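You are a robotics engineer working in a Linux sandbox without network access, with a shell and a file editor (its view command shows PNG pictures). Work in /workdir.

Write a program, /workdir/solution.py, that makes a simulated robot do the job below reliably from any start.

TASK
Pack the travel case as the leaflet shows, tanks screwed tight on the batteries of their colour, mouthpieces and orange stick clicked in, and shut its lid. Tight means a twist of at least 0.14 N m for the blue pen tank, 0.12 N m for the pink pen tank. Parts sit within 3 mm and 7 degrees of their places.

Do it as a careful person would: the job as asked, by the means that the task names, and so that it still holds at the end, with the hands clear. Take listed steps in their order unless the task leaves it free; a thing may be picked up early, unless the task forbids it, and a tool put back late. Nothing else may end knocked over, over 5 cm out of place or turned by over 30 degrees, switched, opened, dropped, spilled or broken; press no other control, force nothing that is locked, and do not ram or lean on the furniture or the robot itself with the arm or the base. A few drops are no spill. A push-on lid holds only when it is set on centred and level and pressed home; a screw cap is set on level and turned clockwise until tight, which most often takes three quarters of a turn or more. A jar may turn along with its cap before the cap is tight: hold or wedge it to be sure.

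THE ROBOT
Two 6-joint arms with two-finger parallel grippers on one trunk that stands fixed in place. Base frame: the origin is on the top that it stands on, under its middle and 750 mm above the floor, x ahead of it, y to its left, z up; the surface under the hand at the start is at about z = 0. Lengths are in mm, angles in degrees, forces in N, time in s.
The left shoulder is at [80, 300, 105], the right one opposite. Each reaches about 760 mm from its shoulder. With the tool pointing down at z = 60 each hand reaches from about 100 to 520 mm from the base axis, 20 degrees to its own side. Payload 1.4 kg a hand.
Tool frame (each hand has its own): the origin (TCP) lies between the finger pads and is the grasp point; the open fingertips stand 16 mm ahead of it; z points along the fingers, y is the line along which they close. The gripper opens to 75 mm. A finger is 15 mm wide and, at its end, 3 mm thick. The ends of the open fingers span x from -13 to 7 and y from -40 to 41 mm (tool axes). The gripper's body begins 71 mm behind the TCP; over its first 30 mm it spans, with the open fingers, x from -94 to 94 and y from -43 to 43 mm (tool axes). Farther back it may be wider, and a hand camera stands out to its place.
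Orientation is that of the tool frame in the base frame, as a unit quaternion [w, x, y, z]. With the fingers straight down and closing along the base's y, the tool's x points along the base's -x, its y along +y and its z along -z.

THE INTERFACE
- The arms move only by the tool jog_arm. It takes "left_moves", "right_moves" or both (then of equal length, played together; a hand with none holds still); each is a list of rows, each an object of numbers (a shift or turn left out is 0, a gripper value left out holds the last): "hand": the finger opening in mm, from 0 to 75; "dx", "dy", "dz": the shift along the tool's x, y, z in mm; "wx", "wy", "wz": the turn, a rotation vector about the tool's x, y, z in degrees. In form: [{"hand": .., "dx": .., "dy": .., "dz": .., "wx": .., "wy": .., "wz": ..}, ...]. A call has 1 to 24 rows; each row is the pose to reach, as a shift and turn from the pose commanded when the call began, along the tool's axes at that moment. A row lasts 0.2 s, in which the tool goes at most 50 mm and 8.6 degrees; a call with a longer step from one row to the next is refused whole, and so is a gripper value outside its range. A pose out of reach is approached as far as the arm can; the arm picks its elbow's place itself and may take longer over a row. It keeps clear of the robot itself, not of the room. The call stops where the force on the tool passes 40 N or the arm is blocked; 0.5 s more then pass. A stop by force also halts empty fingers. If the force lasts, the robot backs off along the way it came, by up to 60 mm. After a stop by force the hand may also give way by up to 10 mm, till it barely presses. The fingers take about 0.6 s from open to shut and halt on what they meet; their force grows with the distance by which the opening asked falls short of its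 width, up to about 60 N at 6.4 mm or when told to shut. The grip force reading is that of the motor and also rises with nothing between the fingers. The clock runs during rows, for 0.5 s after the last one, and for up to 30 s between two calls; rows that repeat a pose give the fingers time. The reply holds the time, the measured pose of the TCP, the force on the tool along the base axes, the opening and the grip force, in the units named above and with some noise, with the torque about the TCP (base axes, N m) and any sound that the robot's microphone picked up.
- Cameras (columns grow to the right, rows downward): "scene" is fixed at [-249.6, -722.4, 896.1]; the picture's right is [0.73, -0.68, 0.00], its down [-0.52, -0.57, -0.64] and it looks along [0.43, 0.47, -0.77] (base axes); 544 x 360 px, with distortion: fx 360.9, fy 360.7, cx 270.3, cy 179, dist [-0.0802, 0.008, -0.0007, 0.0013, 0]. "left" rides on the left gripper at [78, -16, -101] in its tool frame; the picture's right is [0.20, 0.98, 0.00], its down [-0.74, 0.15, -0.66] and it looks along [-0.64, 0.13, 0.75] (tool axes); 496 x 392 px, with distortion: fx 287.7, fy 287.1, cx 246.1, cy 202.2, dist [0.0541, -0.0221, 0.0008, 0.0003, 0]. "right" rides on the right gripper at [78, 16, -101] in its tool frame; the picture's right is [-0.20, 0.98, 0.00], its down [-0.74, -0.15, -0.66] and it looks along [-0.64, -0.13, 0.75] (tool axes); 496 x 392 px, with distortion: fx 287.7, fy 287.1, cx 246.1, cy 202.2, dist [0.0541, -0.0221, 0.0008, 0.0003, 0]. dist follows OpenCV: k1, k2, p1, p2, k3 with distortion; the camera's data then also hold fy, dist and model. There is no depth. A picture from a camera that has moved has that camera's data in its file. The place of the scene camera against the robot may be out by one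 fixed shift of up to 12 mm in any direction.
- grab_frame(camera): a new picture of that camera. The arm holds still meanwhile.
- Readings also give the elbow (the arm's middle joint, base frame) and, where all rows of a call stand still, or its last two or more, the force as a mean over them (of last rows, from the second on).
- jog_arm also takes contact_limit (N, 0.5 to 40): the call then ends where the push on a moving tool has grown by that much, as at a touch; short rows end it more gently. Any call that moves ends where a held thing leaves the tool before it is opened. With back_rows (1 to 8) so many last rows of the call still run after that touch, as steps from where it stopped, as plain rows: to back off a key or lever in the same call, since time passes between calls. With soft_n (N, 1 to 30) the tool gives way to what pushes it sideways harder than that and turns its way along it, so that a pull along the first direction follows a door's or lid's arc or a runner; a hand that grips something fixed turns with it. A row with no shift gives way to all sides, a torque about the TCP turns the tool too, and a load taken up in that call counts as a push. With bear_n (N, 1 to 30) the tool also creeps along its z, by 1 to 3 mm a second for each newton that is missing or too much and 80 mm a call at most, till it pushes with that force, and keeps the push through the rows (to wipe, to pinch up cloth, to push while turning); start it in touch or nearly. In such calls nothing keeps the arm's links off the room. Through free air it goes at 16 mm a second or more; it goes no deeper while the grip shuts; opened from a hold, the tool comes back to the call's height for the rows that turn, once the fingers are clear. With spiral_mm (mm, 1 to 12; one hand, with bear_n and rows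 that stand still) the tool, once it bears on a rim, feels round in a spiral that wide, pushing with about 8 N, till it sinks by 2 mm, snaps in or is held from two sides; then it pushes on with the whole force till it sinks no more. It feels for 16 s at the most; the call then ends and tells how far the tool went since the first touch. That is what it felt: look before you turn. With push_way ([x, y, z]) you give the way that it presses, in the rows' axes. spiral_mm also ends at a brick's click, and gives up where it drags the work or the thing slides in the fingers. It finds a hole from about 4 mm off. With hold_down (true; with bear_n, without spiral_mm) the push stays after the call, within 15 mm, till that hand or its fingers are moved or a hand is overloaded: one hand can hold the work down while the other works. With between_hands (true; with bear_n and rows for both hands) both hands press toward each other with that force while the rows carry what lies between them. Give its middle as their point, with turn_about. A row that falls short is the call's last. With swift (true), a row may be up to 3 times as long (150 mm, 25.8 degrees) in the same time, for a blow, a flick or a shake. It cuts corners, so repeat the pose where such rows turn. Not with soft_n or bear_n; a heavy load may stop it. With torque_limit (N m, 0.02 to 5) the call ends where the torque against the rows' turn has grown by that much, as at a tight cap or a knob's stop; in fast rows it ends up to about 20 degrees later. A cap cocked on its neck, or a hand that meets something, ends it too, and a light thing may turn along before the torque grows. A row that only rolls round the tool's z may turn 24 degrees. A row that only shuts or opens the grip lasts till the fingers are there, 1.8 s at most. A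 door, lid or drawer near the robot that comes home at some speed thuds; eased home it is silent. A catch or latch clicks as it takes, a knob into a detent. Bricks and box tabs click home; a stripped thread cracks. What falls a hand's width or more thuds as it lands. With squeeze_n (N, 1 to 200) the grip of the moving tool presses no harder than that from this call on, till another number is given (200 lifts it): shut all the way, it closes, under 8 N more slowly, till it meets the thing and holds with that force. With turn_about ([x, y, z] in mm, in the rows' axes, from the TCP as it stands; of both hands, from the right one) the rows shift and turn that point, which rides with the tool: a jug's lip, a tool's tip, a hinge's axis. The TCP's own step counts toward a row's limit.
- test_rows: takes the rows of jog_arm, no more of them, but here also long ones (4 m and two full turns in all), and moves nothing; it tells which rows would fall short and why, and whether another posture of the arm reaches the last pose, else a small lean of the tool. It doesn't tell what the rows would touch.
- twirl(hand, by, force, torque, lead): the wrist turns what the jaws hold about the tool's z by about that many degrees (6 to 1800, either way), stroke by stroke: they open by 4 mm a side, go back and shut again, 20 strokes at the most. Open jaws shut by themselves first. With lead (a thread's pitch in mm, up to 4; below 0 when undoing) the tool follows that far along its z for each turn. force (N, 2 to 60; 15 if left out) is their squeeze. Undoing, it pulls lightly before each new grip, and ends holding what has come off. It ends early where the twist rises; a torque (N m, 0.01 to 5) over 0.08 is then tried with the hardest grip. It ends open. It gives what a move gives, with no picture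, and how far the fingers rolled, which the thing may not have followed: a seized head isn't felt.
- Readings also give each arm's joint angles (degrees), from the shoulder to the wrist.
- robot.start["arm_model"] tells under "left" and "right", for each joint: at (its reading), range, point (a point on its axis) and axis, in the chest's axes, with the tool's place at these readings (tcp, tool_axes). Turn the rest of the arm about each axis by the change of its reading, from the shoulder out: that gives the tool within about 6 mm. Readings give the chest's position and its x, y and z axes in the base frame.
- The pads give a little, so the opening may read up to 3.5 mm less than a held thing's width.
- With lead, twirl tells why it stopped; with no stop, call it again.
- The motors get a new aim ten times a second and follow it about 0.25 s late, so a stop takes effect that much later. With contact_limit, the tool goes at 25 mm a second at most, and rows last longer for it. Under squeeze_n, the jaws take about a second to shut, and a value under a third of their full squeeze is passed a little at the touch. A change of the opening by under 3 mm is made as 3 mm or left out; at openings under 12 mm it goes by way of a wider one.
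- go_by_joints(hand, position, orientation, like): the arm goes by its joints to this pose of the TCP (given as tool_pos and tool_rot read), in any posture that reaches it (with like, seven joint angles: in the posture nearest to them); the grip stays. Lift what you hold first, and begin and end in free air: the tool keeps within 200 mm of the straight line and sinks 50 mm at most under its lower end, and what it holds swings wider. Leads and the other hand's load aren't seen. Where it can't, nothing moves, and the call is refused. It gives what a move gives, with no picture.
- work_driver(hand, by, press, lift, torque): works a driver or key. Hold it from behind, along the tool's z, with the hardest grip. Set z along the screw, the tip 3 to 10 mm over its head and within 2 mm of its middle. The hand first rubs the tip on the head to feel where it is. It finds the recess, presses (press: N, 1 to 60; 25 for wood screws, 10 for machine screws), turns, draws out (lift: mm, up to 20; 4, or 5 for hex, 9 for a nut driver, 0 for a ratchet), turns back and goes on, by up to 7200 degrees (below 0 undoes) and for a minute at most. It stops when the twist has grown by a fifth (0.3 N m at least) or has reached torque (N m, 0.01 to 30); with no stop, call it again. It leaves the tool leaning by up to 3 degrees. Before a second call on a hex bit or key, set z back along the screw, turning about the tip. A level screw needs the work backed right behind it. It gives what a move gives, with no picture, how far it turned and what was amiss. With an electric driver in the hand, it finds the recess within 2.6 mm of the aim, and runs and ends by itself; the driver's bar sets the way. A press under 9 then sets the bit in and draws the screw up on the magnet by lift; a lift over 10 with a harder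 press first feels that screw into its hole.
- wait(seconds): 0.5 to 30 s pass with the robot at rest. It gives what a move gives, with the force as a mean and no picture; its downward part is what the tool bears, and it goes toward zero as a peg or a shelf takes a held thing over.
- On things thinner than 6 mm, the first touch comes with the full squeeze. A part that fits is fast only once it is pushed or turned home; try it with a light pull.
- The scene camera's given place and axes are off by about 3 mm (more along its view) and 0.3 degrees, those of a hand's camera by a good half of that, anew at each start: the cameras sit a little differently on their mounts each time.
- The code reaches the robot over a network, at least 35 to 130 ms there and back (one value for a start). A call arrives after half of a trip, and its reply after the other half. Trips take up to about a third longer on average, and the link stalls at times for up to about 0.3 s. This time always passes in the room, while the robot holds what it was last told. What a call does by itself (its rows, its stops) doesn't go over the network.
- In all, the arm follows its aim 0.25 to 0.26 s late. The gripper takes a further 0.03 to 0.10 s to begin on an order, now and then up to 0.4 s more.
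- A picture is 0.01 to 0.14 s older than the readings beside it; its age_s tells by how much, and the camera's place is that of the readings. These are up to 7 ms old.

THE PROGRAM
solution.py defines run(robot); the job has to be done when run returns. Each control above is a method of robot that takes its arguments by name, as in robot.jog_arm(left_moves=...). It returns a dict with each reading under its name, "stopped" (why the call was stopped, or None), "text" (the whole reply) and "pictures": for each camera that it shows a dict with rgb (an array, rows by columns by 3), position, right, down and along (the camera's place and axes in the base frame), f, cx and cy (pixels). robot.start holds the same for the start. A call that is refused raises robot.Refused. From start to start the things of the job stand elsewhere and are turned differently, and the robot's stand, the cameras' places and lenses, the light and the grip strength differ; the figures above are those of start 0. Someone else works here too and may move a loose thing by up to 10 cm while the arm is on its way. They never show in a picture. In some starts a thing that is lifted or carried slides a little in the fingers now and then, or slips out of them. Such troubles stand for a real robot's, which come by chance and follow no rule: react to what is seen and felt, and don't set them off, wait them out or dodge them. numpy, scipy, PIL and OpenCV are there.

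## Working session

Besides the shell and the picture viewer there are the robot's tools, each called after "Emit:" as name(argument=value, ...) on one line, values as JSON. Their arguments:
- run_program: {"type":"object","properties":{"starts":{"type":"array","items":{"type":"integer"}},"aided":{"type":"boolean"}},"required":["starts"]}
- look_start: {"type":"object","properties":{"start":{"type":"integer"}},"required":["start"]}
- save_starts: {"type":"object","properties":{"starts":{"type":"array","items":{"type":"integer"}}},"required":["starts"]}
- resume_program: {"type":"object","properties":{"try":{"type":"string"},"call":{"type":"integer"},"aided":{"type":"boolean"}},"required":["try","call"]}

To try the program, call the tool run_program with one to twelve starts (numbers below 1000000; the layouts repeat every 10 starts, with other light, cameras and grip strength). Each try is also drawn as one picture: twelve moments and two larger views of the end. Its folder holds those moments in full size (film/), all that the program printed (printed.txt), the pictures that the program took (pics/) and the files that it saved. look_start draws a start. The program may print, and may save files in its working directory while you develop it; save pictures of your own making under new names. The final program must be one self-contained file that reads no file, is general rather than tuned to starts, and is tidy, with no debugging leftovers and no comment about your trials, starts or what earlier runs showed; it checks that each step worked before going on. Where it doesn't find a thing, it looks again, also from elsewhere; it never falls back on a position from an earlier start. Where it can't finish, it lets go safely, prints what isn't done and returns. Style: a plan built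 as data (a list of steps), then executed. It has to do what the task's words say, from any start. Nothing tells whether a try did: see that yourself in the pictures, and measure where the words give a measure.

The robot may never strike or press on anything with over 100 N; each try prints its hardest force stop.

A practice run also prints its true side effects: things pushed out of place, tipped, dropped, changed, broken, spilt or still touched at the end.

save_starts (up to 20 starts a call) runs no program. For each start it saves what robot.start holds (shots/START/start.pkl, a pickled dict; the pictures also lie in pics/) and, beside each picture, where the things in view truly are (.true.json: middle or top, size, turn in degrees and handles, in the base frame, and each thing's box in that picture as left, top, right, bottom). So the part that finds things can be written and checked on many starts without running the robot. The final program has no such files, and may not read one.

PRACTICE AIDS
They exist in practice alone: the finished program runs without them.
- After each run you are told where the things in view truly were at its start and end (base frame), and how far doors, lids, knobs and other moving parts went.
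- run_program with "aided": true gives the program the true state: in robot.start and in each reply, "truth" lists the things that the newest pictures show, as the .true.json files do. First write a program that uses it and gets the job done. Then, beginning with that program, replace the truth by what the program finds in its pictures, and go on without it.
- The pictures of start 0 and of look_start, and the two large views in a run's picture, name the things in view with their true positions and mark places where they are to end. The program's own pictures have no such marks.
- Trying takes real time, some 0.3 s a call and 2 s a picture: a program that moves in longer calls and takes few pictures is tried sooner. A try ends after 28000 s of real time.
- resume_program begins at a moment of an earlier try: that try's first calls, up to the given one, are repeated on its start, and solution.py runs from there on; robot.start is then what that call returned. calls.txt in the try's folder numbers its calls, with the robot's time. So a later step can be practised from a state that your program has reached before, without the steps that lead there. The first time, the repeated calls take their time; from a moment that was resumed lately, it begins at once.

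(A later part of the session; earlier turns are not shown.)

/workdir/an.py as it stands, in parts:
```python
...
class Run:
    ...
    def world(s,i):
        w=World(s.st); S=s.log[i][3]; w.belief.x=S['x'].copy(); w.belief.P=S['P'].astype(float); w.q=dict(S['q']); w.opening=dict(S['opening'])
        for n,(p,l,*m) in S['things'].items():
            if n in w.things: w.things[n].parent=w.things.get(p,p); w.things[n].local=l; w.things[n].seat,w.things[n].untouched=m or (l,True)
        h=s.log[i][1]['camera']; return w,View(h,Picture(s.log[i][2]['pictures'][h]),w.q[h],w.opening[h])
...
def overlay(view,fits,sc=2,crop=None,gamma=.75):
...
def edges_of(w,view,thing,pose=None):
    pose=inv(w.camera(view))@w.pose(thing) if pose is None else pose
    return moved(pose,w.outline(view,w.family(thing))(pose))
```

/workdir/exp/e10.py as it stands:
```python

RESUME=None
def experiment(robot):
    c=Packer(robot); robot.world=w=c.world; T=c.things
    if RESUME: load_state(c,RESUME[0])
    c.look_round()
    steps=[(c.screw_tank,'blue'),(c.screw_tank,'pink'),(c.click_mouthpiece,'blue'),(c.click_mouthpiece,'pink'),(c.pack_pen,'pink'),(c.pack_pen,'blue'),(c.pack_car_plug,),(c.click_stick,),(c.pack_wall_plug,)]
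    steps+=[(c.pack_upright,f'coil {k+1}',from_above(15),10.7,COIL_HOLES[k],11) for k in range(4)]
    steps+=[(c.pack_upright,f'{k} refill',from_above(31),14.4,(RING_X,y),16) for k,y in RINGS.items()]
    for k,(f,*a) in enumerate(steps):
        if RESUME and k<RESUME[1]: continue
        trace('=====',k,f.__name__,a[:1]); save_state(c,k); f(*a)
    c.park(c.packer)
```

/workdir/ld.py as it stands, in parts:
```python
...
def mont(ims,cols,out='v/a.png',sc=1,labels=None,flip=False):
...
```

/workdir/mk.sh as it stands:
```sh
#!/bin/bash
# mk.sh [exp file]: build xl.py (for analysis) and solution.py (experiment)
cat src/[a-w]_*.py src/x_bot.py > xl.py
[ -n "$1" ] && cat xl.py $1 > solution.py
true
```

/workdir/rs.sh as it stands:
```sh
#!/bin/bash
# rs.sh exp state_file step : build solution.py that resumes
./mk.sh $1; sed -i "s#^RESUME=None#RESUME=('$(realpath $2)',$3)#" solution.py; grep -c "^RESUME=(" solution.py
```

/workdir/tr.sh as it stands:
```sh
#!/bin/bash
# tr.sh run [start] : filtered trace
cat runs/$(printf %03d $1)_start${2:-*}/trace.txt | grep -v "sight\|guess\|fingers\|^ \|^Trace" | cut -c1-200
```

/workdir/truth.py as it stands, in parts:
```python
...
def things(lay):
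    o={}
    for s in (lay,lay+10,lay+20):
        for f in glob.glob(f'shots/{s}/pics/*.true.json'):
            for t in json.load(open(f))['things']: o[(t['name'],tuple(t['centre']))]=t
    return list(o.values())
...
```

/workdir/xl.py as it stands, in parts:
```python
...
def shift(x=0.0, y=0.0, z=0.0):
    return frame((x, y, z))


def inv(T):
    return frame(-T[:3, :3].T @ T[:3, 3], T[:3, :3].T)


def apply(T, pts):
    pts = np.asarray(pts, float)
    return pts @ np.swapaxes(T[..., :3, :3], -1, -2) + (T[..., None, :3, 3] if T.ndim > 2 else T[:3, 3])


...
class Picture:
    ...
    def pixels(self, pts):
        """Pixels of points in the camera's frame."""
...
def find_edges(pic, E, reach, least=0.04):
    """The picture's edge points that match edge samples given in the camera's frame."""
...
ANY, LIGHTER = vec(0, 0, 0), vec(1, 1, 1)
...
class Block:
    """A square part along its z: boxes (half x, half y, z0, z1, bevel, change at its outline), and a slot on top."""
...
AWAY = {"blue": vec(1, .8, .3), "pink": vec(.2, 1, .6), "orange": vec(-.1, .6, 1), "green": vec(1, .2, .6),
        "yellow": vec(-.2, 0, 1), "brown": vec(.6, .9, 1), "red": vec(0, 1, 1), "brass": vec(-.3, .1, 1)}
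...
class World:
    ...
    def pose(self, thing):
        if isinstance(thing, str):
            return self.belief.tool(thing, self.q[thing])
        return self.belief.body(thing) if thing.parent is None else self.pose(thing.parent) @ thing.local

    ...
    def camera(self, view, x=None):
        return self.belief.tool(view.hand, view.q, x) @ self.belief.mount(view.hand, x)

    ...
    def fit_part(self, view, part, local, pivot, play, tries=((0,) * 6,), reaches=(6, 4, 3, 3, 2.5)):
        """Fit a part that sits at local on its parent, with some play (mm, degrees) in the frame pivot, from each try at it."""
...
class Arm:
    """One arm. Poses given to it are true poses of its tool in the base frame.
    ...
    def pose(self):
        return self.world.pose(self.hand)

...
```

```bash
cd /workdir && ./tr.sh 20 0 | awk '$1>322' | grep -v "offered\|stroke\| part \|meet\|lean" | awk '!/ load / || /plug/' | cut -c1-125 | head -90;  ./tr.sh 20 0 | awk '$1>215 && $1<312' | grep " part \| load "
```

```text
323 sunk [1.02 1.14 -6.74] [0.40 -1.10 11.80]
324 sunk [0.93 1.01 -7.26] [-1.70 0.40 11.00]
325 sunk [0.92 1.01 -7.36] [-1.10 -1.60 13.10]
326 sunk [0.77 0.99 -8.12] [-2.10 3.80 12.80]
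327 sunk [0.76 1.19 -8.32] [-1.60 -1.20 15.30]
328    ! jog_arm [[heard snap]]
328 sunk [0.77 1.00 -12.18] [-0.40 -1.40 15.20]
330 sunk [1.02 1.71 -9.23] [1.60 -6.50 2.20]
332 load wall plug 0.85 70 [0.29 -0.05 0.09 0.47 0.81 0.67] [-1.74 -0.47 76.56] [1.21 0.38 -57.29]
332 ===== 8 pack_wall_plug []
334 load wall plug 0.88 71 [-0.03 -0.11 -0.17 0.43 1.02 0.20] [-1.81 -0.47 76.32] [1.00 0.32 -57.29]
346 taken 29.30 [-30.40 0.00 18.41] [57.30 -0.00 0.12] [0.10 -0.30 1.40]
351 load wall plug 0.76 73 [0.24 -0.13 0.07 -0.63 2.83 0.38] [-29.70 -0.23 19.97] [57.23 0.37 -2.72]
354 load wall plug 0.64 61 [-0.13 0.04 0.13 -0.43 3.75 0.19] [-29.91 0.01 20.51] [57.18 0.18 -3.63]
356 load wall plug 0.54 48 [-0.07 0.15 -1.01 -0.78 -0.60 -0.56] [-30.55 0.56 17.08] [57.29 -0.55 0.72]
361 ready [0.60 -0.45]
361 at [0.51 -0.60 18.49] [57.30 0.47 0.24] [-0.60 0.40 -0.50] [-69.38 17.72 35.92]
363 at [0.20 0.20 17.24] [57.30 0.02 -0.19] [0.60 1.20 5.60] [-69.68 18.29 34.44]
365 wide case 0.93 175 0.93
365 at [0.31 0.29 17.35] [57.30 -0.09 -0.17] [1.00 -0.80 11.80] [-69.57 18.32 34.57]
367 at [0.59 0.51 17.38] [57.30 -0.19 -0.23] [0.80 1.00 10.80] [-69.28 18.49 34.56]
369 at [0.94 -0.21 9.31] [57.30 -0.07 -0.13] [0.60 0.20 7.20] [-68.94 17.84 26.54]
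375 lies 0.59 20 [-98.98 20.59 14.95] [57.29 -1.14 -0.38]
375 ===== 9 pack_upright [coil 1]
383 grip coil 1 9.90 [-0.26 0.00 29.92] [0.13 -0.00 -57.30]
392 ready [0.20 0.29]
393 sunk [0.45 0.51 -5.02] [1.50 3.40 0.80]
393 sunk [0.45 0.51 -5.02] [1.50 3.40 0.80]
394 sunk [0.87 0.56 -11.26] [-0.30 0.50 1.80]
399 ===== 10 pack_upright [coil 2]
409 grip coil 2 9.60 [1.05 0.00 30.97] [0.11 -0.00 -57.30]
421 ready [0.32 -0.58]
422 sunk [-0.34 1.13 -4.97] [-0.80 0.10 0.70]
422 sunk [-0.34 1.13 -4.97] [-0.80 0.10 0.70]
423 sunk [-0.27 0.77 -11.39] [0.20 0.30 1.50]
428 ===== 11 pack_upright [coil 3]
439 grip coil 3 9.60 [1.37 0.00 31.70] [-0.38 -0.00 -57.30]
449 ready [0.36 0.44]
450 sunk [-0.25 1.34 -1.06] [0.70 1.30 5.10]
457 ready [0.55 -0.40]
458 sunk [0.39 -0.03 -0.65] [1.40 0.20 7.50]
461 ready [0.14 0.11]
462 sunk [0.12 1.11 -1.31] [0.80 1.00 2.30]
467 ready [0.30 -0.65]
468 sunk [0.24 1.42 -5.10] [-0.60 0.10 1.20]
468 sunk [0.24 1.42 -5.10] [-0.60 0.10 1.20]
469 sunk [-0.10 1.39 -11.12] [-0.60 0.50 2.00]
474 ===== 12 pack_upright [coil 4]
483 grip coil 4 9.90 [0.14 0.00 31.36] [0.08 -0.00 -57.30]
495 ready [1.09 0.34]
496 sunk [-0.31 -0.58 -6.75] [1.00 -0.10 0.90]
496 sunk [-0.31 -0.58 -6.75] [1.00 -0.10 0.90]
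497 sunk [-0.44 -0.26 -11.08] [0.50 -0.80 4.90]
502 ===== 13 pack_upright [brown refill]
513 grip brown refill 13.60 [-0.35 -0.00 47.16] [-0.21 0.00 -57.30]
524 ready [1.67 1.09]
525 sunk [0.47 0.57 -5.78] [1.00 0.90 0.70]
525 sunk [0.47 0.57 -5.78] [1.00 0.90 0.70]
526 sunk [-0.14 1.05 -16.20] [-2.80 0.00 1.50]
531 ===== 14 pack_upright [green refill]
540 grip green refill 13.30 [0.16 0.00 47.95] [-0.21 -0.00 -57.30]
549 ready [0.42 0.21]
550 sunk [0.26 1.00 -5.32] [1.30 1.20 0.50]
550 sunk [0.26 1.00 -5.32] [1.30 1.20 0.50]
551 sunk [0.54 1.47 -16.41] [-1.70 1.50 2.00]
556 ===== 15 pack_upright [yellow refill]
564 grip yellow refill 13.30 [0.50 -0.00 47.35] [-0.26 0.00 -57.30]
575 ready [0.40 -0.11]
576 sunk [0.11 0.35 -4.69] [-0.50 0.20 1.40]
576 sunk [0.11 0.35 -4.69] [-0.50 0.20 1.40]
577 sunk [0.83 0.16 -15.82] [-1.00 0.10 1.10]
582 ===== 16 pack_upright [red refill]
593 grip red refill 13.30 [0.94 -0.00 47.29] [0.11 0.00 -57.30]
601 ready [0.40 0.25]
602 sunk [-0.23 0.06 -6.22] [1.20 -2.20 2.00]
602 sunk [-0.23 0.06 -6.22] [1.20 -2.20 2.00]
603 sunk [0.03 0.42 -16.05] [-1.30 -1.50 3.40]
218 part stick 0.80 41 [0.02 0.03 0.00 0.14 0.11 0.04]
220 part stick 0.75 38 [0.02 -0.16 0.00 -0.14 0.06 -0.10]
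227 load stick 0.70 14 [-0.74 0.09 -0.41 -0.26 -2.17 0.08] [-1.70 0.22 38.44] [2.14 -0.26 -57.26]
229 part wall plug 0.85 76 [0.03 -0.36 0.01 -0.54 -0.20 -0.31]
229 load stick 0.65 13 [-0.74 0.02 -0.39 -0.11 -2.05 0.01] [-1.64 0.08 38.46] [2.02 -0.11 -57.26]
231 part wall plug 0.79 58 [-0.12 -0.33 0.01 -0.59 -0.29 -0.70]
254 part wall plug 0.76 55 [-0.01 -0.39 0.01 -0.30 -0.03 -0.31]
280 part wall plug 0.79 64 [-0.08 -0.29 -0.00 -0.12 -0.41 -0.21]
306 part wall plug 0.76 56 [0.09 -0.15 0.01 -0.27 0.13 -0.24]
```

View /workdir/runs/020_start0/film.png

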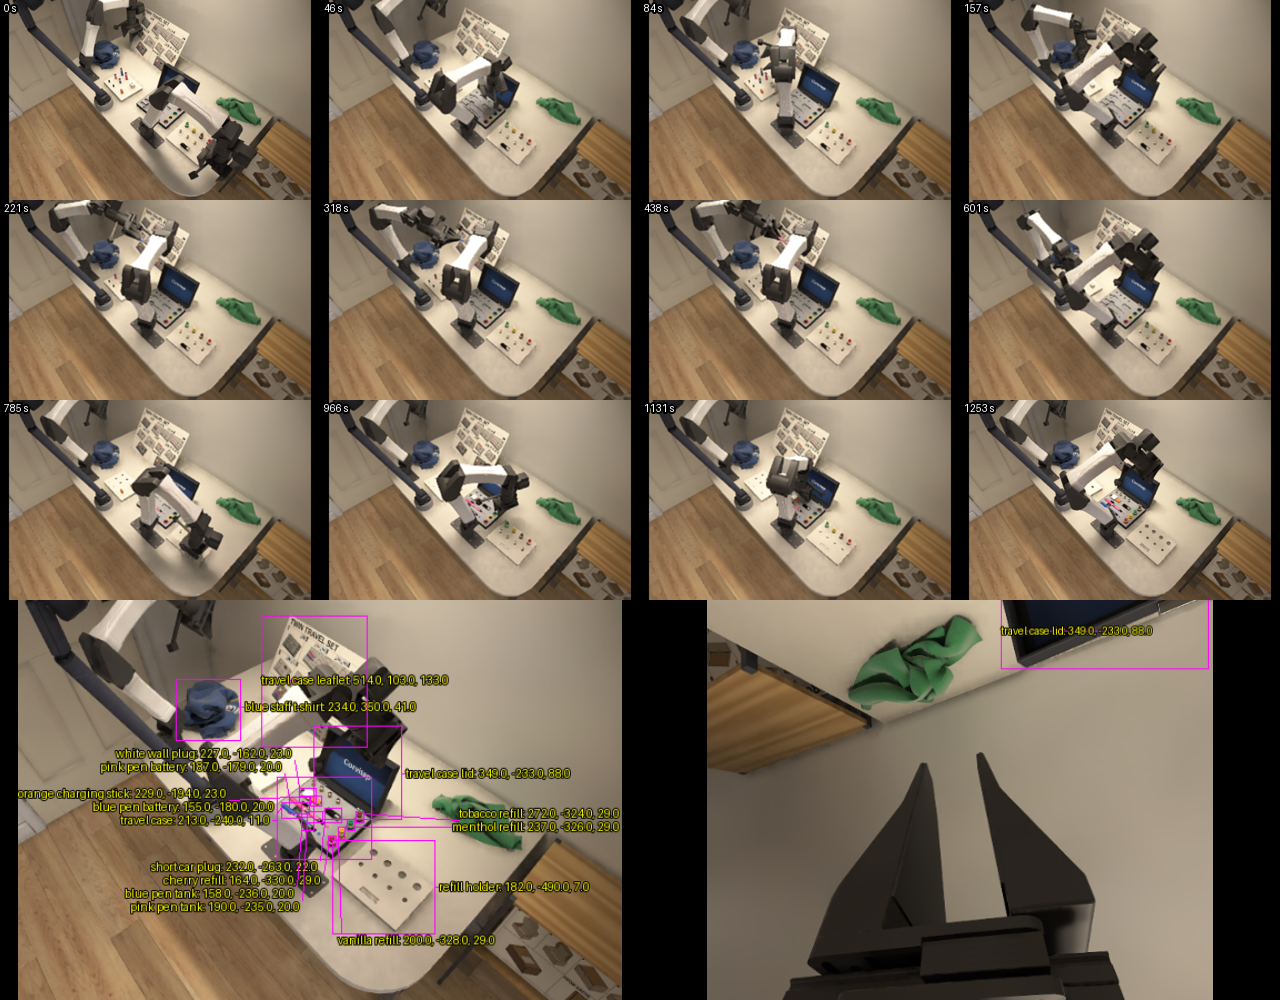

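```bash
cd /workdir
python3 - <<'EOF'
from an import *
r=Run(20,0); ims=[];lab=[]
print([i for i in r.pics if 215<i<232 or 328<i<376])
for i,n,sc in ((226,'stick',4),(230,'wall plug',3),(333,'wall plug',3),(336,'wall plug',3),(341,'wall plug',3),(350,'wall plug',3),(353,'wall plug',3),(355,'wall plug',3)):
    if i not in r.pics: i=min(r.pics,key=lambda k:abs(k-i))
    w,v=r.world(i); t=w.things[n]
    c=v.pic.pixels(apply(inv(w.camera(v))@w.pose(t),Z*(20 if n=='stick' else 38))).astype(int); h=165//sc
    ims.append(overlay(v,[edges_of(w,v,t)],sc,(c[0]-h,c[1]-h-15,c[0]+h,c[1]+h+25),.7)); lab.append(i)
mont(ims,4,'v/a.png',1,lab)
EOF
```

```text
[217, 219, 224, 226, 228, 230, 331, 333, 336, 338, 340, 350, 353, 355, 362, 364, 366, 368, 374]
```

View /workdir/v/a.png

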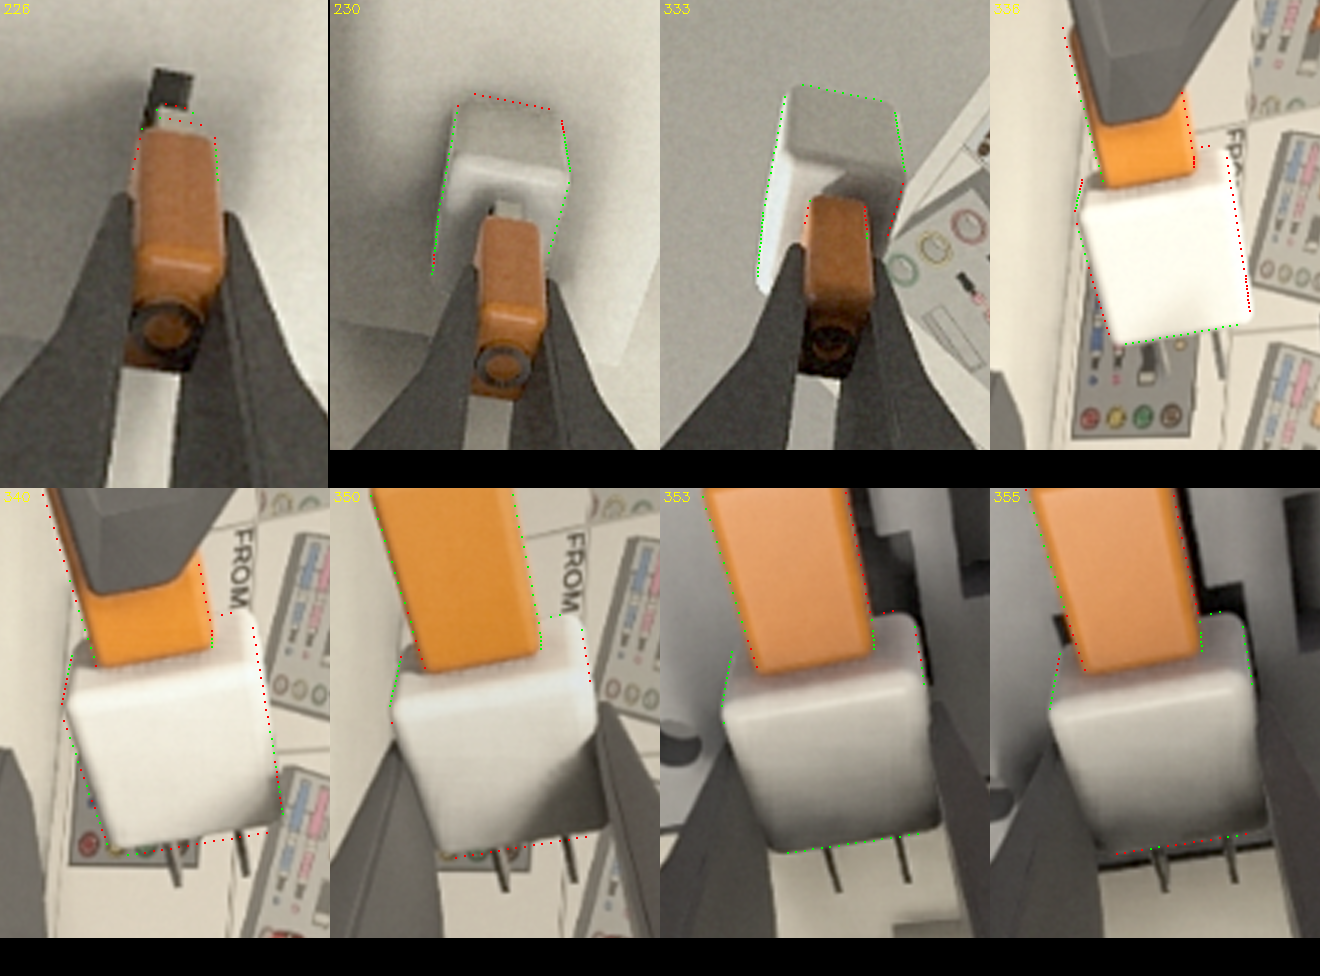

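```bash
cd /workdir && cat > tune.py <<'EOF'
from an import *
import xl
def quality(w,v,t,pivot,play):
    f=w.fit_part(v,t,t.local,pivot,play,reaches=(6,4,3,2.5))
    E=edges_of(w,v,t,inv(w.camera(v))@w.pose(t.parent)@f.local)
    if len(E)<6: return 0,f
    p,n,wt=find_edges(v.pic,E,2.5); m=np.sum((p-v.pic.pixels(E[:,:3]))*n,1)
    return np.mean((wt>0)*np.exp(-.5*(m/.5)**2))-.004*np.sum((f.miss/play)**2),f
def descend(cost,p,steps,rounds=3):
    best=cost(p); print('start',best)
    for r in range(rounds):
        for k,s in steps.items():
            s=s/(1+r*.7)
            for sign in (1,-1):
                moved_=False
                while True:
                    q=dict(p); q[k]+=sign*s; c=cost(q)
                    if c>best+1e-4: p,best,moved_=q,c,True
                    else: break
                if moved_: break
        print(round(best,3),{k:round(x,2) for k,x in p.items()})
    return p
EOF
cat > t.py <<'EOF'
from tune import *
r=Run(20,0)
items=[(217,'stick'),(219,'stick'),(226,'stick'),(228,'stick'),(217,'wall plug'),(228,'wall plug'),(230,'wall plug')]+[(i,'wall plug') for i in (331,333,336,338,340,350,353,355)]
W=[(r.world(i),n,i) for i,n in items]
def cost(p,show=False):
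    P=Block([(7.5,3,0,p['pz'],0,None),(p['px'],p['py'],p['pz'],46,p['pb'],ANY)],[],slot=(6.1,2.4))
    S=Block([(6,2.3,0,p['sz'],0,ANY),(p['sx'],p['sy'],p['sz'],p['sl'],p['sb'],AWAY['orange'])],[])
    tot=0
    for (w,v),n,i in W:
        w.things['stick'].shape=S; w.things['wall plug'].shape=P; t=w.things[n]
        if w.things['stick'].parent is w.things['wall plug']: w.things['stick'].local=shift(z=46-p['sz']+p['gap'])
        held=isinstance(t.parent,str)
        if not held or (n=='stick'): t.local=t.seat
        q,f=quality(w,v,t,*((shift(z=10),(1,.4,1,.7,2,1) if t.parent==v.hand else (2,2,2,2,2,2)) if held else (t.seat@shift(z=8),(.4,.4,.2,.6,.6,.6))))
        if show: print(i,n,'%.2f %.2f'%(q,f.share),f.count,f.miss)
        tot+=q
    return tot/len(W)
p=dict(px=15,py=11,pb=2.5,pz=16,sx=9,sy=5,sb=1.5,sz=10,sl=38,gap=0)
p=descend(cost,p,dict(px=.25,py=.25,pb=.6,pz=.6,sx=.25,sy=.25,sb=.6,sz=.6,sl=.5,gap=.6),2); cost(p,True)
EOF
time python3 t.py
```

```text
start 0.6320162355881911
0.691 {'px': 15, 'py': 10.75, 'pb': 3.1, 'pz': 16, 'sx': 8.75, 'sy': 4.5, 'sb': 1.5, 'sz': 10, 'sl': 38, 'gap': 1.2}
0.694 {'px': 15, 'py': 10.9, 'pb': 3.1, 'pz': 15.65, 'sx': 8.75, 'sy': 4.5, 'sb': 1.5, 'sz': 10, 'sl': 38, 'gap': 0.85}
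217 stick 0.60 0.73 45 [ 0.2   0.06  0.04  0.25  0.22 -0.12]
219 stick 0.53 0.65 40 [ 0.16  0.84  0.06 -0.39  0.03 -0.26]
226 stick 0.86 1.00 21 [-0.33  0.1   0.03 -0.16 -0.54 -0.  ]
228 stick 0.76 0.81 17 [-0.32 -0.01 -0.02 -0.09 -0.46 -0.04]
217 wall plug 0.91 0.99 111 [ 0.54 -0.18  0.02 -0.09  0.19 -0.08]
228 wall plug 0.70 0.81 68 [-0.29  0.23 -0.02 -0.24 -0.53 -0.26]
230 wall plug 0.70 0.85 63 [-0.41 -0.12 -0.01  0.16 -0.11 -0.14]
331 wall plug 0.73 0.85 68 [0.32 0.03 0.05 0.33 0.53 0.35]
333 wall plug 0.80 0.94 75 [-0.37  0.06 -0.13 -0.16 -0.11 -0.68]
336 wall plug 0.72 0.84 92 [-0.53  0.37  1.99 -4.14 -0.06  0.22]
338 wall plug 0.64 0.77 85 [ 0.94  1.26  1.05 -3.24 -0.06  0.78]
340 wall plug 0.60 0.74 74 [-0.12  1.78  1.49 -2.72 -0.59  0.32]
350 wall plug 0.74 0.88 85 [-0.79 -0.31  0.9  -0.16  4.54  0.81]
353 wall plug 0.60 0.70 68 [-0.75 -0.03 -0.06  0.36  3.51  0.77]
355 wall plug 0.52 0.58 56 [-0.52 -0.18 -1.06 -0.02 -1.81  0.37]
real	0m59.105s
user	0m59.008s
sys	0m0.211s
```

```bash
cd /workdir; ls; wc -l src/*.py exp/e10.py
```

```text
an.py
case_ba.py
case_ba2.py
case_f.pkl
case_l.pkl
case_v.pkl
col1.py
ctl1.py
ctl2.py
ctl3.py
dims.py
err1.py
err2.py
exp
explore_lib.py
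fake.py
fing.py
fing2.py
fr1.py
fr2.py
fr3.py
hold1.py
hold2.py
hold_v.pkl
kin_fit.py
ld.py
mk.sh
mont.py
pics
prof.py
rs.sh
runs
shots
solution.py
src
st.pkl
start0
t.py
tr.sh
trace.txt
truth.pkl
truth.py
ts1.py
tune.py
v
xl.py
  159 src/a_kin.py
  163 src/b_vis.py
  170 src/c_shapes.py
  144 src/d_things.py
   58 src/e_search.py
   83 src/f_belief.py
  269 src/g_world.py
  177 src/h_arm.py
  118 src/i_find.py
  251 src/j_hands.py
  109 src/k_job.py
   44 src/x_bot.py
   13 exp/e10.py
 1758 total
```

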